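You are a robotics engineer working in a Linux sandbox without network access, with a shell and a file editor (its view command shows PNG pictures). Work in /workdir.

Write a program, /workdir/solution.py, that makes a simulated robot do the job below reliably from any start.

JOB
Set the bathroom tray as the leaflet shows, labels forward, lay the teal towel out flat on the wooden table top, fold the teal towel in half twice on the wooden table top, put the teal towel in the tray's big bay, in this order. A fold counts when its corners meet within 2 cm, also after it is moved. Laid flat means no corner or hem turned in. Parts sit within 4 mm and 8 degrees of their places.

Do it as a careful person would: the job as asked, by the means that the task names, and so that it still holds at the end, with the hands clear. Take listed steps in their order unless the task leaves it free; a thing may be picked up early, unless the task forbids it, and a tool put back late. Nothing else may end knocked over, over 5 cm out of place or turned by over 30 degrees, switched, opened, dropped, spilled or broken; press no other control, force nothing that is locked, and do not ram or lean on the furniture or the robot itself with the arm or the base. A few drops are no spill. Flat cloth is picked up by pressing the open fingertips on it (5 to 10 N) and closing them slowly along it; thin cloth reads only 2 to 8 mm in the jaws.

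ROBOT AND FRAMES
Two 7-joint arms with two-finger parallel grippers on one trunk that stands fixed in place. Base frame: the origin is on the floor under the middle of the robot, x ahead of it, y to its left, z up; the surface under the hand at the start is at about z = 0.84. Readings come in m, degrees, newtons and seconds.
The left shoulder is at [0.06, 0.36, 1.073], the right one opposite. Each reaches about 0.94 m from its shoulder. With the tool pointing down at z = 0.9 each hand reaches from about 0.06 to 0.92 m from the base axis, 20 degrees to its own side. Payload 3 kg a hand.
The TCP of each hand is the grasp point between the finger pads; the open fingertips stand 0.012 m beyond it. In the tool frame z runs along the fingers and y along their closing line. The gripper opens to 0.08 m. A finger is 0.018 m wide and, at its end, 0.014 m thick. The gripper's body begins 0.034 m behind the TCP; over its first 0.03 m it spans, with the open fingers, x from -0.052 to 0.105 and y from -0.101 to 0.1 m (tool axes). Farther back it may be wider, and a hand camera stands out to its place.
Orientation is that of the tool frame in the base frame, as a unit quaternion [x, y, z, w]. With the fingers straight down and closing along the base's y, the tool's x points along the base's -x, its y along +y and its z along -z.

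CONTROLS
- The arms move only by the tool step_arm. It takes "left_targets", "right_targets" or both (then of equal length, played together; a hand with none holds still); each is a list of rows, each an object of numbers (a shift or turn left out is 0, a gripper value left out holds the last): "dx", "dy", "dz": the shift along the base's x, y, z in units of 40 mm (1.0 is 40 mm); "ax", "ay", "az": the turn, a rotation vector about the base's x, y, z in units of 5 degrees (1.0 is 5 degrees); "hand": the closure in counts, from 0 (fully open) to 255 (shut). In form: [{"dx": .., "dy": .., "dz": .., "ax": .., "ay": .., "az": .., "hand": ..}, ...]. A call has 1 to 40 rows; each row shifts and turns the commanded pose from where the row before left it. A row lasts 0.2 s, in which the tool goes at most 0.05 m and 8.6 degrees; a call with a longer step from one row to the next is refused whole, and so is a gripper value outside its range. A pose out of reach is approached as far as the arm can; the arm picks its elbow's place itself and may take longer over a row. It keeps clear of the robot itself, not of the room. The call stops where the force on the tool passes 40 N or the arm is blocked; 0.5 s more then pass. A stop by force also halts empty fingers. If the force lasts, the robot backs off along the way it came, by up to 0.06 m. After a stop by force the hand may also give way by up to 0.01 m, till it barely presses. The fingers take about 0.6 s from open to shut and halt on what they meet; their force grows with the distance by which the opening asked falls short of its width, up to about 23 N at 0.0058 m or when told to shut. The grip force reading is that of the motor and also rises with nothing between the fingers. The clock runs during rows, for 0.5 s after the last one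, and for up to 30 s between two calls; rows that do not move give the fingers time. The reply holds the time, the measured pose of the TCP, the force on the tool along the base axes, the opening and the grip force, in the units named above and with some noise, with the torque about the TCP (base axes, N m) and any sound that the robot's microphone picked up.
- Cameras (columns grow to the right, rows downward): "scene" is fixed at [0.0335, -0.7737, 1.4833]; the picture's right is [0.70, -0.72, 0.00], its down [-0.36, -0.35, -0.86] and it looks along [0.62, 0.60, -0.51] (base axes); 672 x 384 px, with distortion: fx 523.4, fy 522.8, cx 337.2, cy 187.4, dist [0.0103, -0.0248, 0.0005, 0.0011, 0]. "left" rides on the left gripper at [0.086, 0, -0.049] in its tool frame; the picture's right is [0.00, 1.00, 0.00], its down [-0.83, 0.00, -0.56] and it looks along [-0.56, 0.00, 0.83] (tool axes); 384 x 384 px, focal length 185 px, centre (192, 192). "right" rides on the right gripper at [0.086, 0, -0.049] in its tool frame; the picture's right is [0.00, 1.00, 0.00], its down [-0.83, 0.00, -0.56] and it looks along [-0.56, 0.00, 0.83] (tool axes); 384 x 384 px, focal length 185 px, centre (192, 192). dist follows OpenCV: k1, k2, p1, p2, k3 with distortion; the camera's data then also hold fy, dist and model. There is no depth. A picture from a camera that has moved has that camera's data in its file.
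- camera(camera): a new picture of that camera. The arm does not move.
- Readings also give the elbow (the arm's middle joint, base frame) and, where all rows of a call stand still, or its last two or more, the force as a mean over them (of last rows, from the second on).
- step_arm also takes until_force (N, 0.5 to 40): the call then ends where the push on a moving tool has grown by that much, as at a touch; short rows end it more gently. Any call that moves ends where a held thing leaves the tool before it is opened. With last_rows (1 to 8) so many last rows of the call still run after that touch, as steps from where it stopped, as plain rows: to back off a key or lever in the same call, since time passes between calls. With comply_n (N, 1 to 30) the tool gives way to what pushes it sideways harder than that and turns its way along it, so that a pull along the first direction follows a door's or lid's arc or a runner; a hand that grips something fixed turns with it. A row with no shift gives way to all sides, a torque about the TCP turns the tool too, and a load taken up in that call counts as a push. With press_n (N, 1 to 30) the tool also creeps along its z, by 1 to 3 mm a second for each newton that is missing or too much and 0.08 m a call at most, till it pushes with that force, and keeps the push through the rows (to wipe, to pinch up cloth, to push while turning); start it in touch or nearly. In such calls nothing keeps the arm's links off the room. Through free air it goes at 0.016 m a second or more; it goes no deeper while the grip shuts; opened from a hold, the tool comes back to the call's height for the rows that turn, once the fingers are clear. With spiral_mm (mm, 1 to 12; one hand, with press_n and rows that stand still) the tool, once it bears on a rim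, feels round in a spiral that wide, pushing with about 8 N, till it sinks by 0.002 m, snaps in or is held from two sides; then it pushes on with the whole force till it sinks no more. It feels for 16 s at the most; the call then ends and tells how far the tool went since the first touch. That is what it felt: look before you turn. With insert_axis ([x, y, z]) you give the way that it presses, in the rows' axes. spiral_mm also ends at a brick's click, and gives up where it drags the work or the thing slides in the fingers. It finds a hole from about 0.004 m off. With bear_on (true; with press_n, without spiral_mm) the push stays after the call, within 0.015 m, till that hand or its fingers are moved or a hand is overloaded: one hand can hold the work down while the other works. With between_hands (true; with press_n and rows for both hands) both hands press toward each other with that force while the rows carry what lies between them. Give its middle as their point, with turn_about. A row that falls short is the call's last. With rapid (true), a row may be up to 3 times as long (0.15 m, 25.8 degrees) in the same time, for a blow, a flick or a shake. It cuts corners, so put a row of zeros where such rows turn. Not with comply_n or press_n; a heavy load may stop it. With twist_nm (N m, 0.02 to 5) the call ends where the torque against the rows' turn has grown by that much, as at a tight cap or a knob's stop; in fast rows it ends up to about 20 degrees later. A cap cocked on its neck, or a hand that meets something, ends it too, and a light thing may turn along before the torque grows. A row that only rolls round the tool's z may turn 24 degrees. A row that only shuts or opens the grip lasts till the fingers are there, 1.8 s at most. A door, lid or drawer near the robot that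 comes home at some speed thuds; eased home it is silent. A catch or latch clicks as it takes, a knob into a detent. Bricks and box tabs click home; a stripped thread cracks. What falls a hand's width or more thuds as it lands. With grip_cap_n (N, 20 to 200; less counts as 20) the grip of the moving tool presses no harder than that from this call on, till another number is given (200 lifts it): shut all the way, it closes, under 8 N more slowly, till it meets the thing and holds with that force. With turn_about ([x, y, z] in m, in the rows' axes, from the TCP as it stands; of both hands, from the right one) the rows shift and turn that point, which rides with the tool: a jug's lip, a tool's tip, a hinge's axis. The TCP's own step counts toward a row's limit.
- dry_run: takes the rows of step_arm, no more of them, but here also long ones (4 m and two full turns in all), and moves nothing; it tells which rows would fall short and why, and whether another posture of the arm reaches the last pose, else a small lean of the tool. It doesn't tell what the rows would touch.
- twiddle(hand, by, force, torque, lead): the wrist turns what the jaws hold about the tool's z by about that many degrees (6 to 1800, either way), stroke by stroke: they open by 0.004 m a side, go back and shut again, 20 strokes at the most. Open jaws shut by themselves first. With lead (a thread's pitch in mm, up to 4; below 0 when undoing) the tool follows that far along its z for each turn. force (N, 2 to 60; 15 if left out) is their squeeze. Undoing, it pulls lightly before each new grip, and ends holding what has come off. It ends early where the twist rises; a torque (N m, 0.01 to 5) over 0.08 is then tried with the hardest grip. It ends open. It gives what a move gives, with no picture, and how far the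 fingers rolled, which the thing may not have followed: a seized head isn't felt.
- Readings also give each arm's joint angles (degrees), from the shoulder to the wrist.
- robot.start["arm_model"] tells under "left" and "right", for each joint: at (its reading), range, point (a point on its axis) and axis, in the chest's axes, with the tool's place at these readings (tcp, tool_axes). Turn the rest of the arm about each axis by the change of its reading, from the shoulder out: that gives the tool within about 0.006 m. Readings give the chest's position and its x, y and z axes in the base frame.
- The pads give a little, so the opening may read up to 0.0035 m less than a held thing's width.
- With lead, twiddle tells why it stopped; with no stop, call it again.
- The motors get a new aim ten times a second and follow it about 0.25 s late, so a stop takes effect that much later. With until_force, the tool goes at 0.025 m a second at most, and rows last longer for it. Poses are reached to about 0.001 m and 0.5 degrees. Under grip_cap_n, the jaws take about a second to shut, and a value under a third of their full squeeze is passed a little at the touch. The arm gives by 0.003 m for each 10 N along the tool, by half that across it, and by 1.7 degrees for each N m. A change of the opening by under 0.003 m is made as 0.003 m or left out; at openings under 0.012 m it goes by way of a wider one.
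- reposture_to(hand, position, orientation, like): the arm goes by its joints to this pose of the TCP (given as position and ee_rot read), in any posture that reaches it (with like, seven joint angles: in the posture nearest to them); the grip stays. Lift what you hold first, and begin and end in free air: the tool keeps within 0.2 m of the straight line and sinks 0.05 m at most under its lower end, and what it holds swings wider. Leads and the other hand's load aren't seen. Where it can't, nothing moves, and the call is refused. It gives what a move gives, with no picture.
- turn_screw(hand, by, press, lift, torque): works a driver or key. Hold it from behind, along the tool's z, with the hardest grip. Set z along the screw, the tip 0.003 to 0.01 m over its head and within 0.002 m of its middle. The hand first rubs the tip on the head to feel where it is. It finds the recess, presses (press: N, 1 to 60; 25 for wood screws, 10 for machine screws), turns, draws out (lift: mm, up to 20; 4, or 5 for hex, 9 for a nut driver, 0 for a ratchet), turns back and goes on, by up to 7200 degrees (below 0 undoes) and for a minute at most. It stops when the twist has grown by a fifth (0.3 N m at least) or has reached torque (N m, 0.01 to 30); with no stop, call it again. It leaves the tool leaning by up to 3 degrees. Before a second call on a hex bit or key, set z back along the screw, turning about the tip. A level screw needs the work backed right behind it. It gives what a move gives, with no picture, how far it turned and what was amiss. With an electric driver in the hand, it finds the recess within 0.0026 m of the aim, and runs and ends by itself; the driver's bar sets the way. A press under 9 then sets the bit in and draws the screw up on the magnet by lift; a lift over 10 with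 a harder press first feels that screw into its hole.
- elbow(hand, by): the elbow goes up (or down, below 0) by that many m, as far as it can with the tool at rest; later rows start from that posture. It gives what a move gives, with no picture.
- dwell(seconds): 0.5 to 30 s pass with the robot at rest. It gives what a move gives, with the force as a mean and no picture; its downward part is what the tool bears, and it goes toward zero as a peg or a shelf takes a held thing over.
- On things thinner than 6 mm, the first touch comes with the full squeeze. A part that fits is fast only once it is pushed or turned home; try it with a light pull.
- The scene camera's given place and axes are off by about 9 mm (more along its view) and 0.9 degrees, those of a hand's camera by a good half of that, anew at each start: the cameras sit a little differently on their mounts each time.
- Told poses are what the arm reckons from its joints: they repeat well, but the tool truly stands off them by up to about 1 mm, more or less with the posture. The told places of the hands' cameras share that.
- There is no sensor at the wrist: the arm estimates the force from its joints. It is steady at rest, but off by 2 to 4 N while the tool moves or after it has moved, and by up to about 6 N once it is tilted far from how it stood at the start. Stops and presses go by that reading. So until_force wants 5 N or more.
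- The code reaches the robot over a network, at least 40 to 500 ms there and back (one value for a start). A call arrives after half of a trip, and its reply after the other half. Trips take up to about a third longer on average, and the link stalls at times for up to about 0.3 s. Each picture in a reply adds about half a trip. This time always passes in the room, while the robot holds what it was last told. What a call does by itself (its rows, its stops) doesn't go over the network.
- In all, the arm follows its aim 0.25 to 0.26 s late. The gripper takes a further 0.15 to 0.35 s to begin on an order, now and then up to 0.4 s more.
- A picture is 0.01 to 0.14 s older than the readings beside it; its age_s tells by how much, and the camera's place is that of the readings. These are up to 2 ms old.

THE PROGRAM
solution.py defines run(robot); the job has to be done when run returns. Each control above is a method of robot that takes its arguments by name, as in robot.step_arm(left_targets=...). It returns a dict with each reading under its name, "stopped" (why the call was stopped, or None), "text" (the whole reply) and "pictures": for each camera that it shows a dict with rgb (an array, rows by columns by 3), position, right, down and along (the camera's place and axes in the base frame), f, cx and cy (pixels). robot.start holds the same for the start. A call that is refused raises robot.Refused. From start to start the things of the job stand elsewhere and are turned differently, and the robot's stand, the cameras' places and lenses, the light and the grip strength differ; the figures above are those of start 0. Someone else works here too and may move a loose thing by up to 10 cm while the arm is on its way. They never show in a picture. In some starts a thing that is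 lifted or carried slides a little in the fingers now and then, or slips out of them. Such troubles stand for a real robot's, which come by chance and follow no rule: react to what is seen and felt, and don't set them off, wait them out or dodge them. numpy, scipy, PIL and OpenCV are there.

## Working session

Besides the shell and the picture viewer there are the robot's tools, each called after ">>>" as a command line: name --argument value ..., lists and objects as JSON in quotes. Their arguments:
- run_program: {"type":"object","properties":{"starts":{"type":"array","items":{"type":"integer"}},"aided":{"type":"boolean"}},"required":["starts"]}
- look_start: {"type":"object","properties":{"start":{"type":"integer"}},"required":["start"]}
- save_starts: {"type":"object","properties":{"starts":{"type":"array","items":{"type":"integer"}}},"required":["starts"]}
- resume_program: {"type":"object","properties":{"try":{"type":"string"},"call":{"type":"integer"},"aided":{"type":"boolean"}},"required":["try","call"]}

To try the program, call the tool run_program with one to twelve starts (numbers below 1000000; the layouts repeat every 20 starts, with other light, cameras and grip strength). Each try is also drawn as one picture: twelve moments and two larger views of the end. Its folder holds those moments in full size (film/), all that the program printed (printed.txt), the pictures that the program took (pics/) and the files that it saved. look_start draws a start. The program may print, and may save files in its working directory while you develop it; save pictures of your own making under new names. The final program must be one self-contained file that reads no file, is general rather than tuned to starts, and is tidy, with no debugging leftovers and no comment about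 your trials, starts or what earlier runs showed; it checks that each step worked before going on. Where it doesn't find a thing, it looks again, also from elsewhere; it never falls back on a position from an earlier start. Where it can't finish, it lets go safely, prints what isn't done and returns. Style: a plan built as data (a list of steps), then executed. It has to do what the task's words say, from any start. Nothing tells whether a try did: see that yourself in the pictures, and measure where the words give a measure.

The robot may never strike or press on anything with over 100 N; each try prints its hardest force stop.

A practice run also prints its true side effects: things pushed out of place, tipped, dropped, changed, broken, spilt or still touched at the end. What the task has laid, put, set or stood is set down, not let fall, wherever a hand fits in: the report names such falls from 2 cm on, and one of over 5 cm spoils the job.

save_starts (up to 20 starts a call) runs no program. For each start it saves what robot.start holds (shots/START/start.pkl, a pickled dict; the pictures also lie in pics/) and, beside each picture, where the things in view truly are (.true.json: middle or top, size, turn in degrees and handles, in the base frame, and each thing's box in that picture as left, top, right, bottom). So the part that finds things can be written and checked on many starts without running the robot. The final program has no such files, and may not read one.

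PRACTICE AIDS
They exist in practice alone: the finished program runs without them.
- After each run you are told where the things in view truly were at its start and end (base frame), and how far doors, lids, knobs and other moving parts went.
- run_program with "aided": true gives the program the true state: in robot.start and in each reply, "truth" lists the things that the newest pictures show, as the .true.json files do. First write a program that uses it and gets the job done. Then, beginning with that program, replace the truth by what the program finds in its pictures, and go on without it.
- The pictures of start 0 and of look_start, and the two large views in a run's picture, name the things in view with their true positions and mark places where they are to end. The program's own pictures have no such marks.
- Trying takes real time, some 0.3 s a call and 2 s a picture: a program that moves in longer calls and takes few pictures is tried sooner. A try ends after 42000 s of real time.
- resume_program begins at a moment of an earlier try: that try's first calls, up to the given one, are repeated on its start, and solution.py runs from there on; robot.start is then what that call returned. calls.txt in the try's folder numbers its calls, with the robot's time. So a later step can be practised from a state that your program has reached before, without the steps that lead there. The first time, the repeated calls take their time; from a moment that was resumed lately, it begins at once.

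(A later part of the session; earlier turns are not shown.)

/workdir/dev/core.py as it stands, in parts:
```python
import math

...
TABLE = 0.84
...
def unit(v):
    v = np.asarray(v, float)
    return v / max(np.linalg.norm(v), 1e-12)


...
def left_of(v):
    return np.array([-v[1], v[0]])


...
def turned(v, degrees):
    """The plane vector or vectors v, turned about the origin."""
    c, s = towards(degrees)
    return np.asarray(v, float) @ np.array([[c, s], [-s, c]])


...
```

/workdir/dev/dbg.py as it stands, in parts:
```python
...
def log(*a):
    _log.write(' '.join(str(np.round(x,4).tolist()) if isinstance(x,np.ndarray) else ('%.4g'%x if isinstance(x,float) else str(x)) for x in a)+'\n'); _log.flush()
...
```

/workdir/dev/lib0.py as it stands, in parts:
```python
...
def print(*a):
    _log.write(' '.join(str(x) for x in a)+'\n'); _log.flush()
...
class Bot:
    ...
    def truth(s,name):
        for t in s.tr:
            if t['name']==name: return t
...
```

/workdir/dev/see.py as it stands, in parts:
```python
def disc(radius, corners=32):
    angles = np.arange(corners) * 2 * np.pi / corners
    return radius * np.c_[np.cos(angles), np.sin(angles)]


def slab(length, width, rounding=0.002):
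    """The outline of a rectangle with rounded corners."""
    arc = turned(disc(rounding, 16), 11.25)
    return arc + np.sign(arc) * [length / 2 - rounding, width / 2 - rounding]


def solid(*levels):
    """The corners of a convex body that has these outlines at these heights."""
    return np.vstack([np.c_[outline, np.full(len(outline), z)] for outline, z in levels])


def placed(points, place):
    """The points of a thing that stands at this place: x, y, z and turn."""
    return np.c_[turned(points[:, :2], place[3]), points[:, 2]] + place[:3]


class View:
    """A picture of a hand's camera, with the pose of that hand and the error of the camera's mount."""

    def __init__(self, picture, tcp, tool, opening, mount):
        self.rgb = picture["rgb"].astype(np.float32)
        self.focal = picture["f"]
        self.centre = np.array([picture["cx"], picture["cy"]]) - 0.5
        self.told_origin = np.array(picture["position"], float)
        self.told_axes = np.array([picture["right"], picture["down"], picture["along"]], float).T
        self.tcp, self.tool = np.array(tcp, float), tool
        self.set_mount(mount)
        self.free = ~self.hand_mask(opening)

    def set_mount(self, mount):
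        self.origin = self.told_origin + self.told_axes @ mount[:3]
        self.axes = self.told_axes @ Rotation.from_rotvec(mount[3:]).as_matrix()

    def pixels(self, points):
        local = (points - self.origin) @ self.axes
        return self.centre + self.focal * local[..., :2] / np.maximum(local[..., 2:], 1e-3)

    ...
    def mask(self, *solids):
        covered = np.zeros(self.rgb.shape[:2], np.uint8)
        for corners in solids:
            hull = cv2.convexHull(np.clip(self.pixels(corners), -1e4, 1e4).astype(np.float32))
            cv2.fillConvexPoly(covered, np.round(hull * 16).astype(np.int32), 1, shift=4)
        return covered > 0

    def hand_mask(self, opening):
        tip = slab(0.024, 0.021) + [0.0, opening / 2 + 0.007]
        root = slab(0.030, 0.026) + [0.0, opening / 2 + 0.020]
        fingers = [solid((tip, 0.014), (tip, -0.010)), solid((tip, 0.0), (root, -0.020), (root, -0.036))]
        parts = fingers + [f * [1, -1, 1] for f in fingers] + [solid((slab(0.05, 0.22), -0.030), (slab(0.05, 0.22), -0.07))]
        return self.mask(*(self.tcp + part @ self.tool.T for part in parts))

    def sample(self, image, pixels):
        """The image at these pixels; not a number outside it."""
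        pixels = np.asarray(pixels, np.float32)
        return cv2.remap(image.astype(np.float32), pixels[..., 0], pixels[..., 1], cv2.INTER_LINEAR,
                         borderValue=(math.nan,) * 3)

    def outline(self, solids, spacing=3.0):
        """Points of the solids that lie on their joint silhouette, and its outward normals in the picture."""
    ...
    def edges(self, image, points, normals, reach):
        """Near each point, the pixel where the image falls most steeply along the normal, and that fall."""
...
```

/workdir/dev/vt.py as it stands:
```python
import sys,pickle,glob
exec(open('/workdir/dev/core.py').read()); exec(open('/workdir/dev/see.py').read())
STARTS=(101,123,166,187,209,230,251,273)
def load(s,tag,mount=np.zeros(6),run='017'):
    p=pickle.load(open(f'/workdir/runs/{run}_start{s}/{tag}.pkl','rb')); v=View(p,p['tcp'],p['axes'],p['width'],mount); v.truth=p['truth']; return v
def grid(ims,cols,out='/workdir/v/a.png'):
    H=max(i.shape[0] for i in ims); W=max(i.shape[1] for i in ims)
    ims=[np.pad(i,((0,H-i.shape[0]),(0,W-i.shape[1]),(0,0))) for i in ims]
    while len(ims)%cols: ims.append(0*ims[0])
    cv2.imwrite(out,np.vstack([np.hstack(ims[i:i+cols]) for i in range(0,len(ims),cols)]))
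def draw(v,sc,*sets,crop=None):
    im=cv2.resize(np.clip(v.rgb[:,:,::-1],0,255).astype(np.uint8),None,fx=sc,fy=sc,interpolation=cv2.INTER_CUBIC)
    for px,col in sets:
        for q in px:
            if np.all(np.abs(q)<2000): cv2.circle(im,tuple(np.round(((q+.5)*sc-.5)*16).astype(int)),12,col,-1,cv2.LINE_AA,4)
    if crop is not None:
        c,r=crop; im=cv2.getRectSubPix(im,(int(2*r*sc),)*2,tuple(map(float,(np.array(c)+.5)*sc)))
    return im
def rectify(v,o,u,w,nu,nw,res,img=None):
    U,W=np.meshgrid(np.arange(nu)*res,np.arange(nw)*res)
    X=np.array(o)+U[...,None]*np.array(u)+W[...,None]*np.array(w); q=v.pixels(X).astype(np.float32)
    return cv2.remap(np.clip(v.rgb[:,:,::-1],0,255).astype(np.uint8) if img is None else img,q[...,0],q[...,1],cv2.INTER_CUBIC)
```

View /workdir/v/a.png

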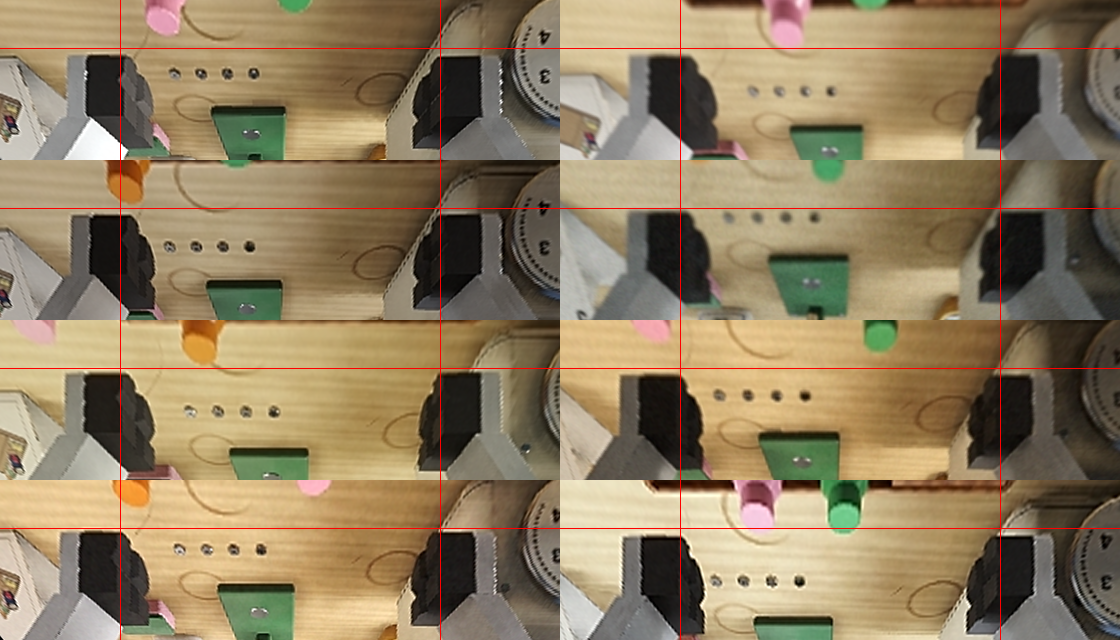

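```bash
cd /workdir && cat > /tmp/t4.py <<'E'
exec(open('/workdir/dev/vt.py').read())
import matplotlib; matplotlib.use('Agg'); import matplotlib.pyplot as plt
E
python3 /tmp/t4.py; cat > /tmp/t4.py <<'E'
exec(open('/workdir/dev/vt.py').read())
np.set_printoptions(precision=2,suppress=True,linewidth=200)
M=pickle.load(open('/tmp/M.pkl','rb'))
def sol(t,k=0.8):
    L,W,H=t['size']; o=disc(L/2*k) if L==W else slab(L*k,W*k); c=t['centre']
    if H>0.09: return placed(solid((o*.6,-H*.4),(o*.6,H*.45)),np.r_[c,t['yaw']])
    return placed(solid((o,-H*.3),(o,H*.45)),np.r_[c,t['yaw']])
N=['shampoo refill','shower gel refill','body lotion refill','tooth mug','china soap dish','lemon soap','mug cover']
A={}
for s in STARTS:
  for tag,h in (('L0','left'),('L1','left'),('L3','left'),('R1','right'),('R0','right')):
    v=load(s,tag,M[s,h][:6]); tr=load(s,'R3').truth; lg=np.log(v.rgb+4); F=np.dstack([lg[...,0]-lg[...,1],lg[...,2]-lg[...,1],lg[...,1]])
    T=np.array(tr['wooden bathroom tray']['centre']); ms={n:v.mask(sol(tr[n]))&v.free for n in N}; big=v.mask(*[sol(tr[n],1.8) for n in N])
    tray=v.mask(placed(solid((slab(.27,.29),0),(slab(.27,.29),.012)),np.r_[T,0]))
    ms['tray']=tray&~big&v.free
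    tw=(F[...,0]<-0.35)&(F[...,1]>-0.3)&(F[...,1]<0.15)&v.mask(solid((slab(.35,.35)+T[:2]+[0,-.39],.84),(slab(.35,.35)+T[:2]+[0,-.39],.88)))&v.free
    ms['towel']=tw
    ms['table']=v.mask(solid((slab(.36,.6)+T[:2]+[.02,-.14],.84)))&~big&v.free&~ndimage.binary_dilation(tray|tw,iterations=5)
    ref=np.median(F[ms['table']],0)
    if tag in('L0','R0'): print(s,tag,'table',ref,end=' | ' if tag=='L0' else '\n')
    for n,m in ms.items(): A.setdefault(n,[]).append(F[m]-ref)
im=np.zeros((700,800,3),np.uint8)+20
col={'shampoo refill':(0,128,255),'shower gel refill':(0,200,0),'body lotion refill':(200,120,255),'tooth mug':(255,60,0),'china soap dish':(255,255,255),'lemon soap':(0,255,255),'mug cover':(180,180,180),'tray':(40,60,130),'table':(120,160,170),'towel':(200,200,0)}
rng=np.random.default_rng(0)
P=[]
for n in A:
    a=np.vstack(A[n]); print('%-20s'%n,len(a),*[np.percentile(a[:,k],[2,10,50,90,98]) for k in range(3)])
    P+=[(p,col[n]) for p in a[rng.choice(len(a),4000)]]
for i in rng.permutation(len(P)):
    p,c=P[i]; cv2.circle(im,(int(400+p[0]*200),int(350-p[1]*200)),0,c)
for k in np.arange(-2,2.1,.5): im[:,min(799,int(400+k*200))]|=50; im[int(np.clip(350-k*200,0,699))]|=50
cv2.imwrite('v/a.png',im)
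E
python3 /tmp/t4.py
```

```text
101 L0 table [ 0.13 -0.28  5.12] | 101 R0 table [ 0.16 -0.33  4.93]
123 L0 table [ 0.1  -0.24  5.12] | 123 R0 table [ 0.14 -0.28  5.  ]
166 L0 table [ 0.12 -0.24  5.  ] | 166 R0 table [ 0.11 -0.24  5.14]
187 L0 table [ 0.07 -0.19  5.24] | 187 R0 table [ 0.12 -0.25  5.26]
209 L0 table [ 0.08 -0.26  5.29] | 209 R0 table [ 0.11 -0.28  5.41]
230 L0 table [ 0.17 -0.35  5.1 ] | 230 R0 table [ 0.12 -0.3   5.08]
251 L0 table [ 0.15 -0.29  5.24] | 251 R0 table [ 0.16 -0.34  5.07]
273 L0 table [ 0.06 -0.16  5.29] | 273 R0 table [ 0.11 -0.17  5.3 ]
shampoo refill       13817 [-0.06  0.07  0.43  0.67  0.75] [-1.53 -1.27 -0.81  0.07  0.2 ] [-1.56 -1.14 -0.49 -0.13  0.06]
shower gel refill    12544 [-1.06 -0.95 -0.76 -0.07  0.07] [-0.65 -0.53 -0.31  0.15  0.29] [-1.65 -1.21 -0.47 -0.01  0.1 ]
body lotion refill   13899 [-0.07 -0.    0.29  0.55  0.67] [0.05 0.15 0.32 0.42 0.47] [-1.45 -1.01 -0.35  0.    0.09]
tooth mug            36653 [-0.53 -0.39 -0.08  0.02  0.17] [-0.01  0.08  0.22  0.73  0.81] [-1.88 -1.47 -0.98 -0.43 -0.22]
china soap dish      31263 [-0.14 -0.13 -0.1  -0.08 -0.02] [0.15 0.17 0.23 0.28 0.3 ] [-0.5  -0.02  0.17  0.28  0.38]
lemon soap           20941 [-0.06 -0.05 -0.02  0.07  0.17] [-0.99 -0.73 -0.53 -0.31 -0.21] [-0.87 -0.39  0.07  0.17  0.26]
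mug cover            33255 [-0.14 -0.13 -0.1  -0.08 -0.05] [0.14 0.17 0.23 0.28 0.29] [-0.22  0.06  0.22  0.34  0.44]
tray                 480347 [0.08 0.15 0.29 0.44 0.66] [-0.77 -0.37 -0.12  0.05  0.12] [-2.53 -1.71 -0.86 -0.47 -0.27]
towel                107388 [-1.05 -0.92 -0.76 -0.55 -0.48] [0.08 0.14 0.21 0.26 0.31] [-1.74 -0.97 -0.28 -0.09 -0.01]
table                778680 [-0.04 -0.03  0.    0.09  0.15] [-0.24 -0.14  0.    0.06  0.1 ] [-1.05 -0.46  0.    0.1   0.17]Traceback (most recent call last):
  File "/tmp/t4.py", line 2, in <module>
    import matplotlib; matplotlib.use('Agg'); import matplotlib.pyplot as plt
    ^^^^^^^^^^^^^^^^^
ModuleNotFoundError: No module named 'matplotlib'
```

View /workdir/v/a.png

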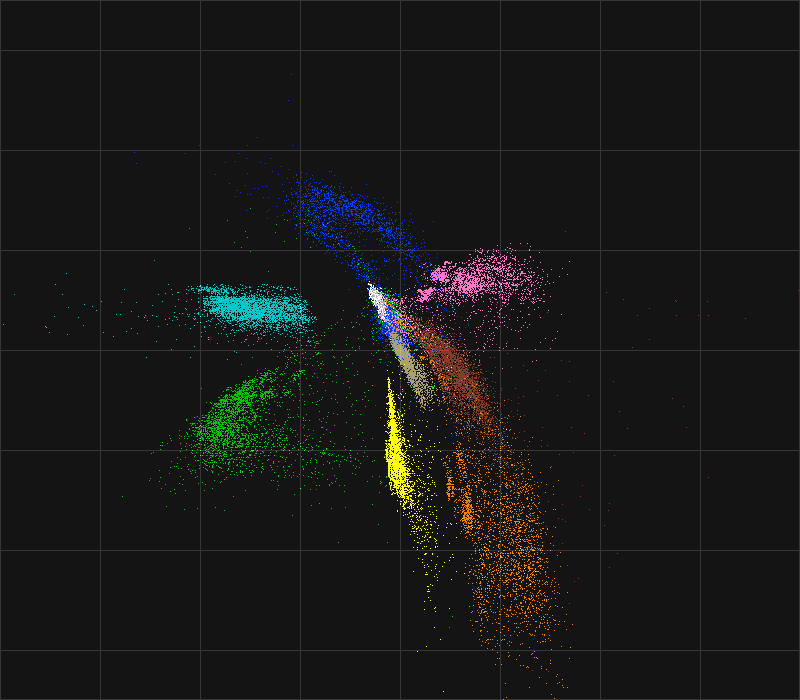

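```bash
cd /workdir && cat > /tmp/t5.py <<'E'
exec(open('/workdir/dev/vt.py').read())
M=pickle.load(open('/tmp/M.pkl','rb')); z=pickle.load(open('/tmp/z.pkl','rb'))
ims=[]
def side(v,t,H=0.11,W=0.09):
    c=np.array(t['centre']); d=unit(c[:2]-v.origin[:2]); u=np.r_[-left_of(d),0]; base=t['foot_top_z'][0]
    im=rectify(v,np.r_[c[:2],base+H-0.005]-u*W/2,u,[0,0,-1],int(W/.0003),int(H/.0003),.0003)
    g=im.copy()
    for k in range(0,11): g[int((H-0.005-k*0.01)/.0003)]=(0,0,255)
    for k in range(-4,5): g[:,int((W/2+k*0.01)/.0003)]=(0,0,255)
    return cv2.addWeighted(im,.75,g,.25,0)
v=load(101,'S2',M[101,'right'][:6]); v0=load(101,'S0',M[101,'right'][:6])
for n in ['shower gel refill','tooth mug']: ims.append(side(v,v.truth[n]))
ims.append(side(v0,v0.truth['shower gel refill']))
for tag,n in (('H4','china soap dish'),('H5','lemon soap'),('H7','mug cover'),('H6','tooth mug')):
    v=load(251,tag,M[251,'right'][:6]); t=v.truth[n]; print(t)
    ims.append(draw(v,2,crop=(v.pixels(np.array(t['centre'])),75)))
v=load(251,'H1',M[251,'left'][:6]); t=v.truth['shower gel refill']; ims.append(draw(v,2,crop=(v.pixels(np.array(t['centre'])),75)))
grid(ims,4)
E
python3 /tmp/t5.py
```

```text
{'name': 'china soap dish', 'centre': [0.505, -0.082, 0.856], 'size': [0.072, 0.046, 0.02], 'yaw': -10.0, 'tilt': 0, 'foot_top_z': [0.846, 0.866]}
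{'name': 'lemon soap', 'centre': [0.414, -0.048, 0.856], 'size': [0.052, 0.03, 0.02], 'yaw': -123.0, 'tilt': 0, 'foot_top_z': [0.846, 0.866]}
{'name': 'mug cover', 'centre': [0.401, -0.181, 0.848], 'size': [0.06, 0.06, 0.016], 'yaw': -86.0, 'tilt': 0, 'foot_top_z': [0.84, 0.856]}
{'name': 'tooth mug', 'centre': [0.491, 0.019, 0.887], 'size': [0.054, 0.054, 0.082], 'yaw': 145.0, 'tilt': 0, 'foot_top_z': [0.846, 0.928]}
```

View /workdir/v/a.png

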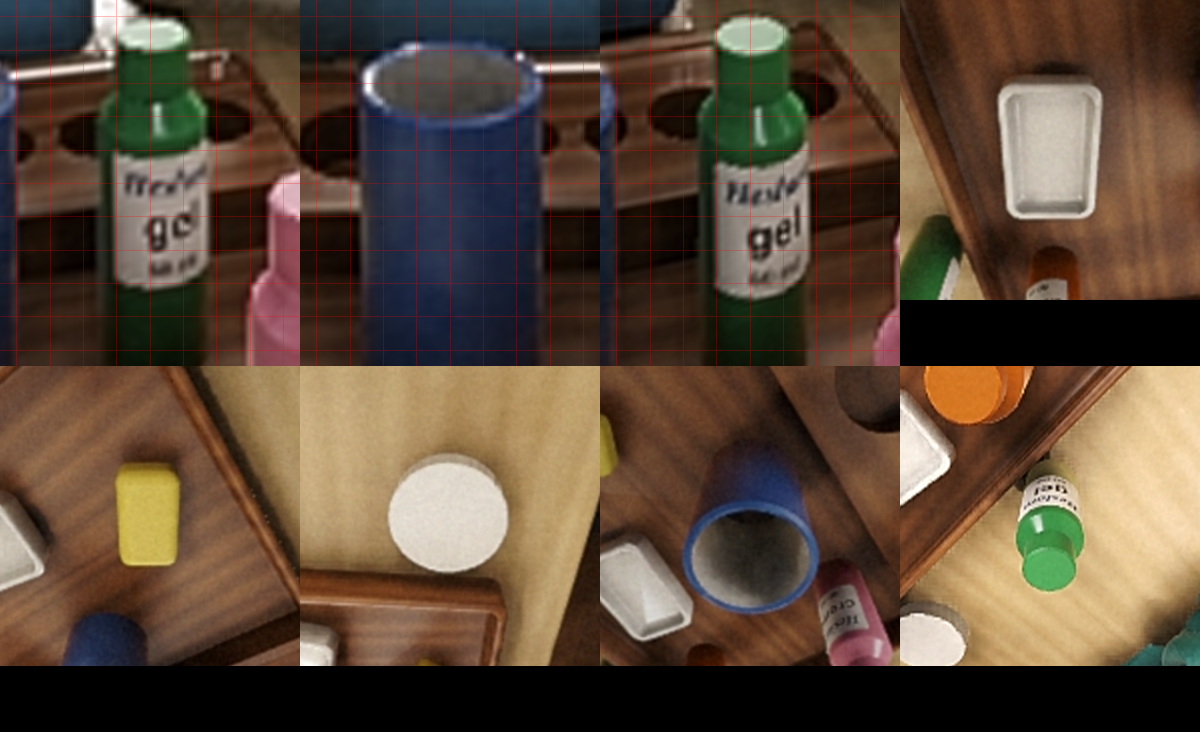

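```bash
cd /workdir && python3 - <<'E'
s=open('dev/see.py').read()
s=s.replace('''class View:
''','''def ramp(values, low, high):
    return np.clip((values - low) / (high - low), 0.0, 1.0)


# How surely a pixel has a colour, by its redness, blueness and brightness against the table's wood.
COLOURS = {
    "orange": lambda red, blue, light: ramp(blue, -0.35, -0.75) * ramp(red, 0.12, 0.28) * ramp(light, -1.5, -1.0),
    "green": lambda red, blue, light: ramp(red, -0.2, -0.55) * ramp(blue, 0.1, -0.05),
    "pink": lambda red, blue, light: ramp(red - 0.25 * blue, -0.05, 0.08) * ramp(blue, 0.08, 0.26) * ramp(light, -1.7, -1.2),
    "blue": lambda red, blue, light: ramp(blue, 0.3, 0.55) * ramp(red, 0.2, 0.05),
    "yellow": lambda red, blue, light: ramp(blue + 3 * red, -0.12, -0.4) * ramp(red, -0.3, -0.15) * ramp(blue, -0.08, -0.25) * ramp(light, -1.3, -0.8),
    "white": lambda red, blue, light: ramp(blue - red, 0.1, 0.3) * ramp(abs(red + 0.08), 0.2, 0.1) * ramp(blue, 0.45, 0.35) * ramp(light, -0.9, -0.3),
    "teal": lambda red, blue, light: ramp(red, -0.15, -0.55) * ramp(blue, -0.15, 0.0) * ramp(blue, 0.5, 0.4),
    "brown": lambda red, blue, light: ramp(red + 0.4 * blue, 0.05, 0.18) * ramp(light, -0.1, -0.4),
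}


class View:
''')
s=s.replace('''        self.free = ~self.hand_mask(opening)
''','''        self.opening = opening
        self.free = ~self.hand_mask(opening)
        logs = np.log(cv2.GaussianBlur(self.rgb, (0, 0), 0.6) + 4.0)
        tones = np.dstack([logs[..., 0] - logs[..., 1], logs[..., 2] - logs[..., 1], logs[..., 1]])
        wood = self.free & np.all(np.abs(tones - TABLE_TONES) < [0.1, 0.16, 0.6], 2)
        self.tones = tones - (np.median(tones[wood], 0) if wood.sum() > 2000 else TABLE_TONES)

    def colour(self, *names):
        """How surely each pixel has one of these colours; not a number where the hand hides it."""
        sure = np.max([COLOURS[name](*np.moveaxis(self.tones, 2, 0)) for name in names], 0)
        return np.where(self.free, sure, np.nan)
''')
s=s.replace('''# How surely a pixel has a colour''','''TABLE_TONES = np.array([0.12, -0.26, 5.15])

# How surely a pixel has a colour''')
open('dev/see.py','w').write(s)
E
cat > /tmp/t6.py <<'E'
exec(open('/workdir/dev/vt.py').read())
col={'orange':(0,128,255),'green':(0,200,0),'pink':(200,120,255),'blue':(255,60,0),'white':(255,255,255),'yellow':(0,255,255),'brown':(30,45,100),'teal':(200,200,0)}
ims=[]
for s in STARTS:
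    v=load(s,sys.argv[1]); im=np.zeros((384,384,3))
    for n,c in col.items(): m=np.nan_to_num(v.colour(n))[...,None]; im=np.maximum(im,m*c) if n!='brown' else np.where(im.sum(2,keepdims=True)<100,np.maximum(im,m*c),im)
    ims.append(im.astype(np.uint8)[20:300])
grid(ims,4)
E
python3 /tmp/t6.py L3
```

```text
(no output)
```

View /workdir/v/a.png

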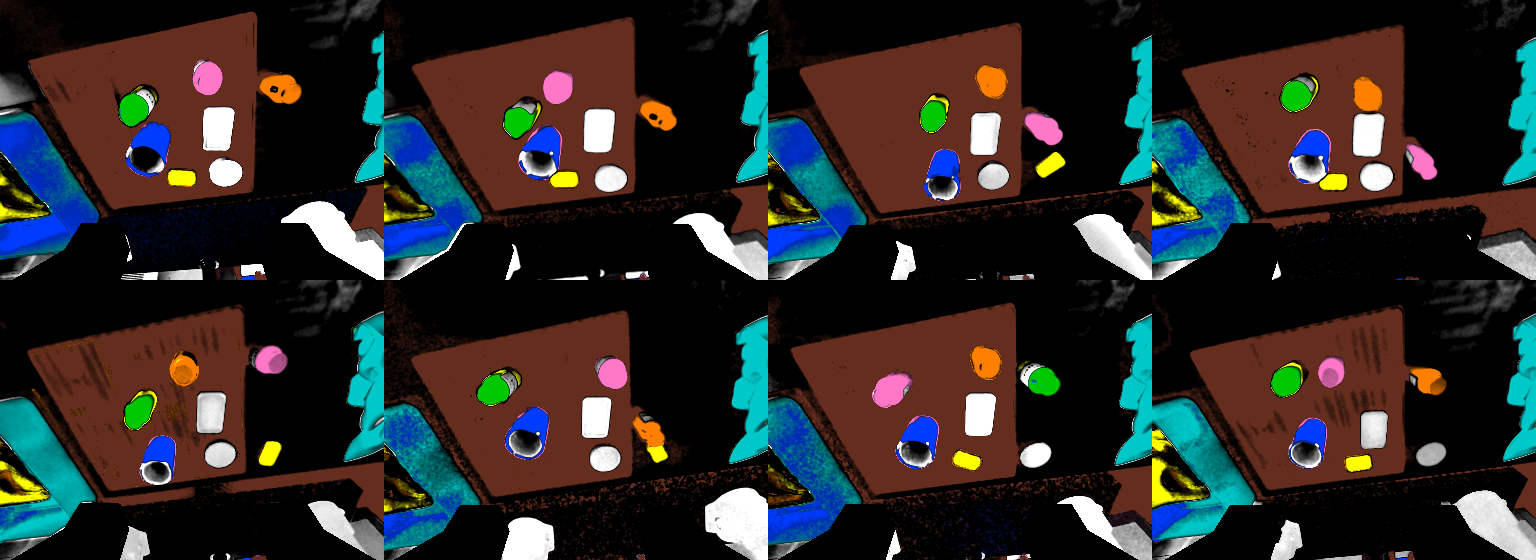

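```bash
cd /workdir && cat > /tmp/t7.py <<'E'
exec(open('/workdir/dev/vt.py').read())
np.set_printoptions(precision=2,suppress=True,linewidth=200,floatmode='fixed',sign=' ')
import json
def top(t,k=.6):
    L,W,H=t['size']; o=disc(L/2*k*(.6 if H>.09 else 1)) if L==W else slab(L*k,W*k); return placed(solid((o,H/2)),np.r_[t['centre'],t['yaw']])
M=pickle.load(open('/tmp/M.pkl','rb'))
for s in STARTS:
  for tag,h in (('L0','left'),('R1','right')):
    v=load(s,tag,M[s,h][:6]); tr=load(s,'R3').truth; lg=np.log(cv2.GaussianBlur(v.rgb,(0,0),.6)+4); F=np.dstack([lg[...,0]-lg[...,1],lg[...,2]-lg[...,1],lg[...,1]])
    print(s,tag,(F-v.tones)[0,0],*[np.median(F[v.mask(top(tr[n]))],0) for n in ('mug cover','lemon soap','shampoo refill','body lotion refill')])
E
python3 /tmp/t7.py
```

```text
101 L0 [ 0.14 -0.29  5.08] [ 0.02 -0.03  5.41] [ 0.12 -0.97  5.17] [ 0.35 -0.43  5.09] [ 0.33  0.12  5.13]
101 R1 [ 0.16 -0.31  5.02] [ 0.01 -0.01  5.47] [ 0.09 -0.81  5.30] [ 0.54 -1.13  4.80] [ 0.41  0.14  4.97]
123 L0 [ 0.11 -0.25  5.07] [ 0.02 -0.04  5.19] [ 0.12 -0.94  5.04] [ 0.25 -0.30  5.15] [ 0.30  0.12  5.10]
123 R1 [ 0.14 -0.26  5.06] [ 0.03 -0.02  5.36] [ 0.10 -0.71  5.22] [ 0.48 -0.99  4.84] [ 0.37  0.12  4.97]
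166 L0 [ 0.12 -0.24  4.98] [ 0.03 -0.03  5.08] [ 0.12 -0.83  5.00] [ 0.10 -0.09  3.39] [ 0.24  0.08  5.10]
166 R1 [ 0.12 -0.24  5.11] [ 0.01 -0.01  5.42] [ 0.08 -0.64  5.29] [ 0.46 -1.01  4.90] [ 0.33  0.12  5.08]
187 L0 [ 0.08 -0.21  5.14] [-0.01 -0.00  5.47] [ 0.04 -0.60  5.35] [-0.02 -0.01  4.91] [ 0.16  0.07  5.30]
187 R1 [ 0.12 -0.25  5.25] [ 0.03 -0.03  5.51] [ 0.08 -0.62  5.40] [ 0.44 -1.00  5.06] [ 0.27  0.06  5.26]
209 L0 [ 0.09 -0.26  5.26] [ 0.01 -0.07  5.43] [ 0.06 -0.55  5.36] [ 0.32 -0.87  5.10] [-0.00 -0.08  5.08]
209 R1 [ 0.11 -0.28  5.28] [ 0.01 -0.04  5.46] [ 0.06 -0.53  5.40] [ 0.38 -1.03  5.08] [ 0.24  0.03  5.25]
230 L0 [ 0.15 -0.33  5.18] [ 0.06 -0.09  5.32] [ 0.19 -1.08  4.95] [ 0.50 -0.99  4.88] [ 0.35  0.03  5.11]
230 R1 [ 0.11 -0.31  5.05] [ 0.00 -0.03  5.30] [ 0.08 -0.74  5.19] [ 0.42 -0.86  4.84] [ 0.32  0.08  4.99]
251 L0 [ 0.15 -0.29  5.23] [ 0.06 -0.06  5.37] [ 0.16 -1.01  5.11] [ 0.09 -0.05  3.76] [ 0.33  0.07  5.20]
251 R1 [ 0.15 -0.33  5.01] [ 0.04 -0.06  5.26] [ 0.12 -0.79  5.15] [ 0.50 -1.14  4.78] [ 0.34  0.05  4.97]
273 L0 [ 0.08 -0.20  5.20] [ 0.00 -0.02  5.27] [ 0.08 -0.88  5.12] [ 0.20 -0.29  5.24] [ 0.17  0.09  5.29]
273 R1 [ 0.12 -0.18  5.32] [ 0.02  0.01  5.53] [ 0.06 -0.46  5.46] [ 0.35 -0.82  5.18] [ 0.22  0.10  5.33]
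```

```bash
cd /workdir && python3 - <<'E'
s=open('dev/see.py').read()
s=s.replace('''        self.tones = tones - (np.median(tones[wood], 0) if wood.sum() > 2000 else TABLE_TONES)
''','''        table = np.median(tones[wood], 0) if wood.sum() > 2000 else TABLE_TONES
        gain = np.clip(TABLE_TONES[1] / table[1], 0.85, 1.4)
        self.tones = (tones - table) * [gain, gain, 1.0]
''')
open('dev/see.py','w').write(s)
E
cat > dev/find.py <<'E'


TRAY_OUTLINE = slab(0.28, 0.30, 0.008)
BAY_OUTLINE = slab(0.264, 0.192) + [0.0, -0.046]
TRAY_FLOOR, STRIP_TOP, TRAY_RIM = 0.006, 0.026, 0.030
STRIP_Y = 0.0985
HOLES = ((0.110, 0.017), (0.068, 0.017), (0.026, 0.017), (-0.028, 0.028))
PAD_SIDE, PAD_TIP = 0.0091, 0.0105


@dataclass(frozen=True, eq=False)
class Part:
    """A part of the set. Its seat is its place in the tray's frame, as the leaflet shows it."""
    name: str
    colour: str
    outline: np.ndarray
    height: float
    seat: tuple
    kind: str

    @property
    def solids(self):
        if self.kind == "bottle":
            cap = disc(0.011)
            return [solid((self.outline, 0.0), (self.outline, 0.072), (cap, 0.080)), solid((cap, 0.080), (cap, self.height))]
        if self.kind == "bar":
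            inset = self.outline - 0.002 * np.sign(self.outline)
            return [solid((inset, 0.0), (self.outline, 0.003), (self.outline, self.height - 0.002), (inset, self.height))]
        return [solid((self.outline, 0.0), (self.outline, self.height))]

    def solids_at(self, place):
        return [placed(corners, place) for corners in self.solids]

    def colour_in(self, view):
        return view.colour(self.colour, "white") if self.kind in ("bottle", "cup") else view.colour(self.colour)


ORANGE = Part("orange bottle", "orange", disc(0.016), 0.096, (HOLES[0][0], STRIP_Y, TRAY_FLOOR, 180.0), "bottle")
GREEN = Part("green bottle", "green", disc(0.016), 0.096, (HOLES[1][0], STRIP_Y, TRAY_FLOOR, 180.0), "bottle")
PINK = Part("pink bottle", "pink", disc(0.016), 0.096, (HOLES[2][0], STRIP_Y, TRAY_FLOOR, 180.0), "bottle")
DISH = Part("soap dish", "white", slab(0.072, 0.046, 0.006), 0.020, (-0.104, STRIP_Y, 0.020, 90.0), "bar")
SOAP = Part("soap", "yellow", slab(0.052, 0.030, 0.005), 0.020, (-0.104, STRIP_Y, 0.024, 90.0), "bar")
MUG = Part("mug", "blue", disc(0.027), 0.082, (HOLES[3][0], STRIP_Y, TRAY_FLOOR, 0.0), "cup")
COVER = Part("mug cover", "white", disc(0.030), 0.016, (HOLES[3][0], STRIP_Y, 0.080, 0.0), "lid")
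PARTS = (ORANGE, GREEN, PINK, MUG, SOAP, DISH, COVER)


def local(points, place):
    """The points in the frame of a thing that stands at this place."""
    return placed(np.atleast_2d(points) - place[:3], (0.0, 0.0, 0.0, -place[3]))


def depth_inside(outline, xy):
    """How far the point lies inside the outline; negative outside."""
    return cv2.pointPolygonTest(np.float32(outline * 1000), (xy[0] * 1000.0, xy[1] * 1000.0), True) / 1000


class Chart:
    """A grid over a level patch of the room, for looking at pictures as from straight above."""

    def __init__(self, low, high, cell):
        self.low, self.cell = np.array(low, float), cell
        self.xy = np.stack(np.meshgrid(*(np.arange(a, b, cell) for a, b in zip(low, high)), indexing="ij"), -1)

    def of(self, view, image, z):
        return view.sample(image, view.pixels(np.dstack([self.xy, np.full(self.xy.shape[:2], z)])))

    def place(self, index):
        return self.low + np.asarray(index) * self.cell

    def mask(self, outline):
        covered = np.zeros(self.xy.shape[:2], np.uint8)
        cv2.fillPoly(covered, [np.round((outline - self.low)[:, ::-1] / self.cell * 16).astype(np.int32)], 1, shift=4)
        return covered > 0


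def spot_tray(view):
    """The tray's rough place, or None: a brown frame of its size with dark holes along one side."""
    chart, stencil = Chart((0.1, -0.6), (1.0, 0.6), 0.003), Chart((-0.225, -0.225), (0.226, 0.226), 0.003)
    brown = np.nan_to_num(chart.of(view, view.colour("brown"), TABLE + STRIP_TOP), nan=0.4)
    scores = []
    for turn in range(-44, 45, 4):
        inner, frame, outer = (stencil.mask(turned(slab(0.28 + k, 0.30 + k), turn)) for k in (-0.04, 0.0, 0.03))
        template = (frame & ~inner) / (frame & ~inner).sum() - (outer & ~frame) / (outer & ~frame).sum()
        match = cv2.filter2D(brown, -1, template.astype(np.float32), borderType=cv2.BORDER_CONSTANT)
        scores.append((match.max(), *chart.place(np.unravel_index(match.argmax(), match.shape)), TABLE, turn))
    return np.array(max(scores)[1:]) if max(scores)[0] > 0.45 else None


def pad_marks(view):
    """Points on the outer edges and tips of the dark finger pads, and their normals in the picture."""
    half, spread = view.opening / 2, np.linspace(0.0, 1.0, 6)
    side = np.c_[np.full(6, 0.009), np.full(6, half + PAD_SIDE), 0.008 - 0.010 * spread]
    tip = np.c_[np.full(6, 0.009), half + 0.002 + 0.005 * spread, np.full(6, PAD_TIP)]
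    points = np.vstack([side, side * [1, -1, 1], tip, tip * [1, -1, 1]])
    return view.tcp + points @ view.tool.T, np.repeat([[1.0, 0.0], [-1.0, 0.0], [0.0, -1.0], [0.0, -1.0]], 6, 0)


def fit_tray(views, tray, mount=None, reaches=(8, 5, 3, 2)):
    """Fits the tray's place to its edges, and the camera's mount too if a guess of it is given.

    Returns the place, the mount and the share of the holes' rims that was met."""
    rims = [solid((disc(radius) + [x, STRIP_Y], STRIP_TOP)) for x, radius in HOLES]
    frame = solid((TRAY_OUTLINE, 0.001), (TRAY_OUTLINE, TRAY_RIM - 0.002))
    x = np.r_[tray[0], tray[1], tray[3], 0.0, 0.0, [] if mount is None else mount]
    scale = np.r_[0.001, 0.001, 0.3, 1.0, 1.0, [0.001] * 3, [0.003] * 3][:len(x)]
    darks = [-np.log(view.rgb[..., 1] + 15.0) for view in views]
    images = [(np.where(view.free & (view.colour("white", "blue", "pink", "green") < 0.3), dark, np.nan), view.colour("brown"))
              for view, dark in zip(views, darks)]

    def adopt(x):
        for view in views if mount is not None else ():
            view.set_mount(x[5:])
        return np.array([x[0], x[1], TABLE, x[2]])

    def errors(x):
        place = adopt(x)
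        gaps = [np.sum((view.pixels(points if kind == "pad" else placed(points, place)) - found) * normals, 1)
                + {"rim": x[3], "frame": x[4], "pad": x[3]}[kind] for view, kind, points, normals, found, _ in marks]
        return np.concatenate([gap * mark[5] for gap, mark in zip(gaps, marks)] + [x[3:] / scale[3:] / 5])

    for reach in reaches:
        place, marks, in_sight = adopt(x), [], 0
        for view, dark, (rim_image, frame_image) in zip(views, darks, images):
            shapes = [("rim", rim_image, 1.0, view.outline([placed(rim, place)], 2.0)) for rim in rims]
            shapes.append(("frame", frame_image, min(1.0, reach / 6) ** 2 * 2, view.outline([placed(frame, place)], 5.0)))
            if mount is not None and reach < reaches[0]:
                shapes.append(("pad", dark, 1.0, pad_marks(view)))
            for kind, image, weight, (points, normals) in shapes:
                found, fall, seen = view.edges(image, points, normals, 2 * reach if kind == "pad" else reach)
                clear = fall > 0.12
                in_sight += seen.sum() * (kind == "rim")
                marks.append((view, kind, (points if kind == "pad" else local(points, place))[clear], normals[clear],
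                              found[clear], math.sqrt(weight) * np.minimum(fall[clear] / 0.4, 1.0)))
        x = optimize.least_squares(errors, x, loss="cauchy", f_scale=reach / 6, x_scale=scale, max_nfev=15).x
    on_rim = np.concatenate([np.full(len(mark[2]), mark[1] == "rim") for mark in marks])
    met = np.sum(np.abs(errors(x)[:len(on_rim)][on_rim]) < 0.5)
    return adopt(x), x[5:], met / max(in_sight, 60)
E
sed -i 's/^import math$/import math\nfrom dataclasses import dataclass/' dev/core.py
sed -i "s#exec(open('/workdir/dev/see.py').read())#exec(open('/workdir/dev/see.py').read()); exec(open('/workdir/dev/find.py').read())#" dev/vt.py
cat > /tmp/t8.py <<'E'
exec(open('/workdir/dev/vt.py').read())
import time
np.set_printoptions(precision=2,suppress=True,linewidth=200,floatmode='fixed',sign=' '); M={}
for s in STARTS:
  for h,tags in (('left',['L0','L1','L2']),('right',['R1','R2'])):
    t0=time.time(); V=[load(s,t) for t in tags]; T=np.array(V[0].truth['wooden bathroom tray']['centre'])
    p=spot_tray(V[0]); 
    if p is None: print('none'); continue
    p1,m,q1=fit_tray(V[:1],p,np.zeros(6)); p2,m2,q2=fit_tray(V,p1,m,(5,3,2)); M[s,h]=(m2,p2)
    e=lambda p: np.r_[(p[:2]-T[:2])*1e3,p[3]]
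    out=''
    if h=='left':
        p3,_,q3=fit_tray([load(s,'H3',m2)],p2,None,(5,3,2)); out=(e(p3)-e(p2),round(q3,2))
    print(s,h[0],e(p),e(p1),'%.2f'%q1,e(p2),'%.2f'%q2,m2[:3]*1e3,np.degrees(m2[3:]),*out,'%.1fs'%(time.time()-t0))
pickle.dump(M,open('/tmp/M2.pkl','wb'))
E
python3 /tmp/t8.py
```

```text
101 l [-4.00  5.00  0.00] [ 2.30 -1.98  0.76] 0.97 [-0.35  0.82 -0.19] 0.94 [ 0.11  2.15  3.15] [-0.29 -0.62 -0.70] [ 0.91  0.67  0.03] 0.92 0.9s
101 r [ 2.00 -1.00  0.00] [ 0.11 -2.38 -0.79] 1.00 [-0.44 -0.45 -0.32] 1.00 [-0.11  1.88 -2.80] [ 0.00 -0.11 -0.00] 0.6s
123 l [-3.00  2.00  0.00] [  1.39 -22.99  -0.11] 0.99 [ -0.36 -15.70   0.04] 0.52 [-7.65  4.54 -1.64] [ 0.33 -1.27 -0.80] [ 1.30  1.71 -0.13] 0.95 0.8s
123 r [ 3.00 -4.00  0.00] [-0.32 -2.48 -0.97] 0.98 [-0.84  0.53 -0.36] 0.99 [  0.86  -0.20 -11.24] [-0.31 -0.10  0.05] 0.4s
166 l [ 3.00  3.00  0.00] [ 2.76 -6.88 -0.24] 1.00 [ 0.29  1.02 -0.07] 0.99 [-3.85  2.18 -3.68] [ 0.64  0.43 -0.15] [ 0.22 -1.12  0.12] 0.99 0.6s
166 r [-6.00  3.00  0.00] [ 0.34 -3.08 -1.23] 0.98 [-1.08  1.16 -0.18] 1.00 [-4.06  1.79  1.41] [-0.18 -0.04  0.59] 0.5s
187 l [ 1.00  4.00  0.00] [  4.11 -14.16  -0.71] 0.91 [ 3.37 -8.56 -0.04] 0.53 [-0.54 -2.97 -0.73] [-0.60 -1.72 -0.63] [-1.19  4.32 -0.31] 0.88 0.6s
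187 r [  1.00 -11.00   0.00] [ -9.51 -14.26   0.05] 1.00 [-15.53  -9.20   1.52] 0.64 [ -1.03  -7.15 -11.43] [ 0.48  1.29 -0.85] 0.5s
209 l [-5.00 -9.00  0.00] [ -2.52 -22.70  -0.04] 1.00 [ -6.20 -19.42  -0.38] 0.59 [-10.79   0.48 -10.70] [ 0.07 -0.28 -0.07] [ 0.43  1.31  0.01] 0.93 0.7s
209 r [ 4.00  0.00  0.00] [-1.33 -2.33 -0.87] 0.95 [-0.78 -0.30 -0.82] 0.98 [ 3.20  0.45 -3.83] [ 0.49 -0.18  0.30] 0.4s
230 l [ 9.00 -7.00  0.00] [11.18 -5.16 -4.38] 0.98 [-0.93 -1.83  0.13] 0.95 [ 0.71 -1.73 -9.00] [ 0.60  0.33  0.34] [ 0.39  0.40 -0.08] 0.9 0.6s
230 r [-6.00 -1.00  0.00] [-0.23 -3.81 -1.07] 0.95 [ 0.21  0.19 -0.19] 0.97 [ 1.23  5.34  1.52] [-0.17 -0.48  0.20] 0.4s
251 l [ 0.00 -7.00  0.00] [  2.03 -14.22  -1.21] 1.00 [  1.73 -12.35  -0.09] 0.64 [-3.60  2.00  0.63] [ 0.08 -0.24 -0.54] [ 0.00  1.16 -0.09] 0.95 0.8s
251 r [-3.00  2.00  0.00] [ 0.77 -4.45 -1.05] 0.99 [-0.04  0.67  0.03] 1.00 [ 2.28  3.15  1.33] [ 0.18 -0.31 -0.01] 0.7s
273 l [-3.00  6.00  0.00] [ 3.98 -8.90 -0.27] 1.00 [-0.24 -0.95 -0.04] 0.99 [ -2.30   2.83 -12.11] [ 0.01 -0.68 -0.21] [ 0.54  0.14  0.11] 0.96 0.9s
273 r [ 0.00  9.00  0.00] [-1.37 -3.71 -1.33] 0.91 [-1.06 -0.34 -0.65] 0.91 [-1.70 -3.12 -0.39] [-0.12 -0.67 -0.35] 0.7s
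```

```bash
cd /workdir && python3 - <<'E'
s=open('dev/find.py').read()
s=s.replace("reaches=(8, 5, 3, 2))","reaches=(20, 12, 6, 4, 3, 2))")
s=s.replace('''            shapes = [("rim", rim_image, 1.0, view.outline([placed(rim, place)], 2.0)) for rim in rims]
            shapes.append(("frame", frame_image, min(1.0, reach / 6) ** 2 * 2, view.outline([placed(frame, place)], 5.0)))
            if mount is not None and reach < reaches[0]:
                shapes.append(("pad", dark, 1.0, pad_marks(view)))
''','''            shapes = [("frame", frame_image, min(1.0, reach / FW) ** 2, view.outline([placed(frame, place)], 5.0))]
            if reach <= 6:
                shapes += [("rim", rim_image, 1.0, view.outline([placed(rim, place)], 2.0)) for rim in rims]
            if reach <= 3 and mount is not None and PW:
                shapes.append(("pad", dark, PW, pad_marks(view)))
''').replace("def spot_tray","FW=5; PW=1\ndef spot_tray")
open('dev/find.py','w').write(s)
E
cat > /tmp/t8.py <<'E'
exec(open('/workdir/dev/vt.py').read())
import time
np.set_printoptions(precision=2,suppress=True,linewidth=200,floatmode='fixed',sign=' '); M={}
for PW,FW in ((0,5),(0,20),(1,5),(1,20)):
 print('PW,FW',PW,FW); E={'left':[],'right':[]}; PM=[]
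 for s in STARTS:
  for h,tags in (('left',['L0','L1','L2']),('right',['R1','R2'])):
    t0=time.time(); V=[load(s,t) for t in tags]; T=np.array(V[0].truth['wooden bathroom tray']['centre'])
    p=spot_tray(V[0]); p2,m2,q2=fit_tray(V,p,np.zeros(6)); M[s,h]=(m2,p2)
    e=lambda p: np.r_[(placed(np.array([[.026,STRIP_Y,0]]),p)[0,:2]-T[:2]-[.026,STRIP_Y])*1e3,p[3]]
    out=[]
    if h=='left':
        p3,_,q3=fit_tray([load(s,'H3',m2)],p2,None,(5,3,2)); out=e(p3)
    E[h].append(np.r_[e(p2),q2,m2[2]*1e3,out])
    v=V[1]; P,N=pad_marks(v); q,f,_=v.edges(-np.log(v.rgb[...,1]+15),P,N,4); PM.append(np.median(((q-v.pixels(P))*N).sum(1).reshape(4,6),1))
 for h in E: print(h,np.mean(E[h],0),np.std(E[h],0))
 print('pad',np.mean(PM[::2],0),np.std(PM[::2],0),np.mean(PM[1::2],0),np.std(PM[1::2],0))
print(np.array(E['left'])); print(np.array(E['right']))
pickle.dump(M,open('/tmp/M2.pkl','wb'))
E
python3 /tmp/t8.py
```

```text
PW,FW 0 5
left [-0.60 -0.11 -0.08  0.96 -4.65 -0.14  0.55 -0.07] [ 0.72  1.12  0.17  0.05  4.73  0.84  1.23  0.15]
right [-0.68 -0.04 -0.09  0.99 -1.84] [ 1.19  0.61  0.47  0.02  4.08]
pad [ 2.21  0.32  1.26  0.31] [ 1.51  3.04  0.33  0.82] [-1.69 -0.48 -1.32 -0.55] [ 1.67  1.77  1.08  1.26]
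PW,FW 0 20
left [-0.44 -0.13  0.05  0.98 -4.54 -0.33  0.07  0.00] [ 0.74  1.13  0.12  0.03  4.59  0.79  1.24  0.13]
right [-0.63 -0.09  0.11  1.00 -2.14] [ 1.23  0.57  0.45  0.00  4.10]
pad [ 1.53 -0.87  1.44  1.28] [ 2.51  2.25  0.58  0.67] [-1.55  0.52 -1.48 -0.73] [ 1.52  2.22  1.38  1.29]
PW,FW 1 5
left [-0.56 -0.04 -0.10  0.95 -4.61 -0.01  0.01 -0.04] [ 0.68  1.17  0.14  0.06  4.79  0.81  1.13  0.12]
right [-0.35 -0.07 -0.25  0.98 -1.81] [ 0.84  0.65  0.33  0.02  4.08]
pad [ 0.97 -1.45  0.33  0.03] [ 1.59  2.23  0.46  0.60] [-1.08 -1.40 -1.63 -0.68] [ 1.62  1.65  1.71  1.67]
PW,FW 1 20
left [-0.51  0.09  0.14  0.97 -4.86 -0.16 -0.24  0.09] [ 0.81  1.35  0.14  0.04  4.53  0.66  0.75  0.13]
right [-0.46 -0.18  0.01  1.00 -1.96] [ 1.06  0.71  0.34  0.00  4.19]
pad [ 0.16 -0.19  0.27  0.10] [ 0.50  0.32  0.55  0.53] [-1.08 -0.72 -1.18 -0.35] [ 1.60  1.45  1.61  1.40]
[[ -0.14   1.23   0.19   0.96   2.36   0.42   0.72   0.09]
 [  0.60   0.90   0.19   0.96  -2.44   0.63   0.23   0.07]
 [  0.47   0.84   0.12   0.99  -3.33   0.54  -0.15   0.13]
 [ -1.48   2.04   0.42   0.86  -4.63  -0.89   0.77   0.36]
 [ -1.70   0.25  -0.03   0.99  -9.56  -1.25  -0.23  -0.05]
 [ -0.96  -2.07   0.21   0.99  -8.39  -0.34  -1.46   0.15]
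 [ -0.87  -1.40  -0.07   0.99  -0.77  -0.58  -1.03  -0.10]
 [ -0.02  -1.05   0.12   1.00 -12.11   0.20  -0.76   0.09]]
[[ -1.51  -0.50   0.47   1.00  -2.83]
 [ -0.14   0.14  -0.25   1.00 -11.34]
 [ -0.54   1.10   0.01   1.00   1.14]
 [ -2.73  -0.93   0.48   1.00  -0.71]
 [  0.64  -0.31  -0.51   1.00  -5.06]
 [  0.53  -0.47   0.04   1.00   2.32]
 [ -0.07   0.65   0.22   1.00   1.22]
 [  0.13  -1.10  -0.36   1.00  -0.43]]
```

```bash
cd /workdir && python3 - <<'E'
s=open('dev/find.py').read()
s=s.replace('''shapes.append(("pad", dark, PW, pad_marks(view)))''','''shapes.append(("pad", np.maximum(dark, -4.3), PW, pad_marks(view)))''').replace("if reach <= 3 and mount","if reach <= 4 and mount")
open('dev/find.py','w').write(s)
s=open('/tmp/t8.py').read()
s=s.replace("((0,5),(0,20),(1,5),(1,20))","((1,20),(4,10),(4,20))").replace("v.edges(-np.log(v.rgb[...,1]+15),P,N,4)","v.edges(np.maximum(-4.3,-np.log(v.rgb[...,1]+15)),P,N,6)")
open('/tmp/t8.py','w').write(s)
E
python3 /tmp/t8.py
```

```text
PW,FW 1 20
left [-0.46  0.09  0.12  0.97 -4.89 -0.27 -0.23  0.07] [ 0.81  1.34  0.13  0.03  4.50  0.73  0.77  0.12]
right [-0.16 -0.07 -0.10  1.00 -2.25] [ 0.77  0.64  0.22  0.00  3.86]
pad [ 0.11 -0.06  0.43  0.15] [ 0.58  0.40  0.63  0.60] [-1.69 -1.11 -0.74 -0.52] [ 2.10  2.26  1.80  1.58]
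PW,FW 4 10
left [-0.46  0.12  0.03  0.96 -4.99 -0.31 -0.20  0.03] [ 0.83  1.30  0.12  0.05  4.57  0.72  0.76  0.13]
right [-0.11  0.04 -0.24  1.00 -2.38] [ 0.68  0.60  0.21  0.01  3.94]
pad [ 0.41 -0.06  0.50  0.17] [ 0.68  0.38  0.66  0.67] [-1.82 -1.13 -0.85 -0.82] [ 2.02  2.31  2.26  1.66]
PW,FW 4 20
left [-0.47  0.13  0.14  0.97 -4.98 -0.27 -0.22  0.09] [ 0.86  1.38  0.15  0.04  4.44  0.73  0.78  0.14]
right [ 0.09 -0.06 -0.20  1.00 -2.35] [ 1.04  0.70  0.44  0.00  3.91]
pad [ 0.24 -0.20  0.35 -0.03] [ 0.64  0.36  0.60  0.42] [-1.70 -1.20 -1.11 -0.74] [ 2.07  2.11  1.95  1.43]
[[ -0.17   1.27   0.21   0.96   2.34   0.35   0.67   0.11]
 [  0.79   0.93   0.14   0.95  -2.71   0.38   0.30   0.02]
 [  0.57   0.97   0.11   0.98  -3.84   0.61  -0.02   0.10]
 [ -1.30   2.21   0.39   0.88  -5.05  -1.24   0.83   0.33]
 [ -1.72   0.13  -0.04   1.00  -9.21  -1.45  -0.24  -0.06]
 [ -1.21  -1.98   0.31   0.98  -8.38  -0.48  -1.56   0.25]
 [ -0.80  -1.41  -0.10   0.99  -0.83  -0.54  -1.00  -0.13]
 [  0.07  -1.09   0.07   0.99 -12.14   0.23  -0.72   0.05]]
[[  2.28  -0.90  -1.04   1.00  -2.87]
 [ -0.01   0.21  -0.29   1.00 -11.52]
 [  0.16   1.11  -0.27   1.00   0.89]
 [ -0.86  -0.50  -0.21   1.00  -2.01]
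 [ -1.06  -0.42   0.12   1.00  -4.32]
 [ -0.95   0.44   0.63   0.99   0.71]
 [  0.79   0.60  -0.12   1.00   1.10]
 [  0.35  -0.97  -0.44   1.00  -0.76]]
```

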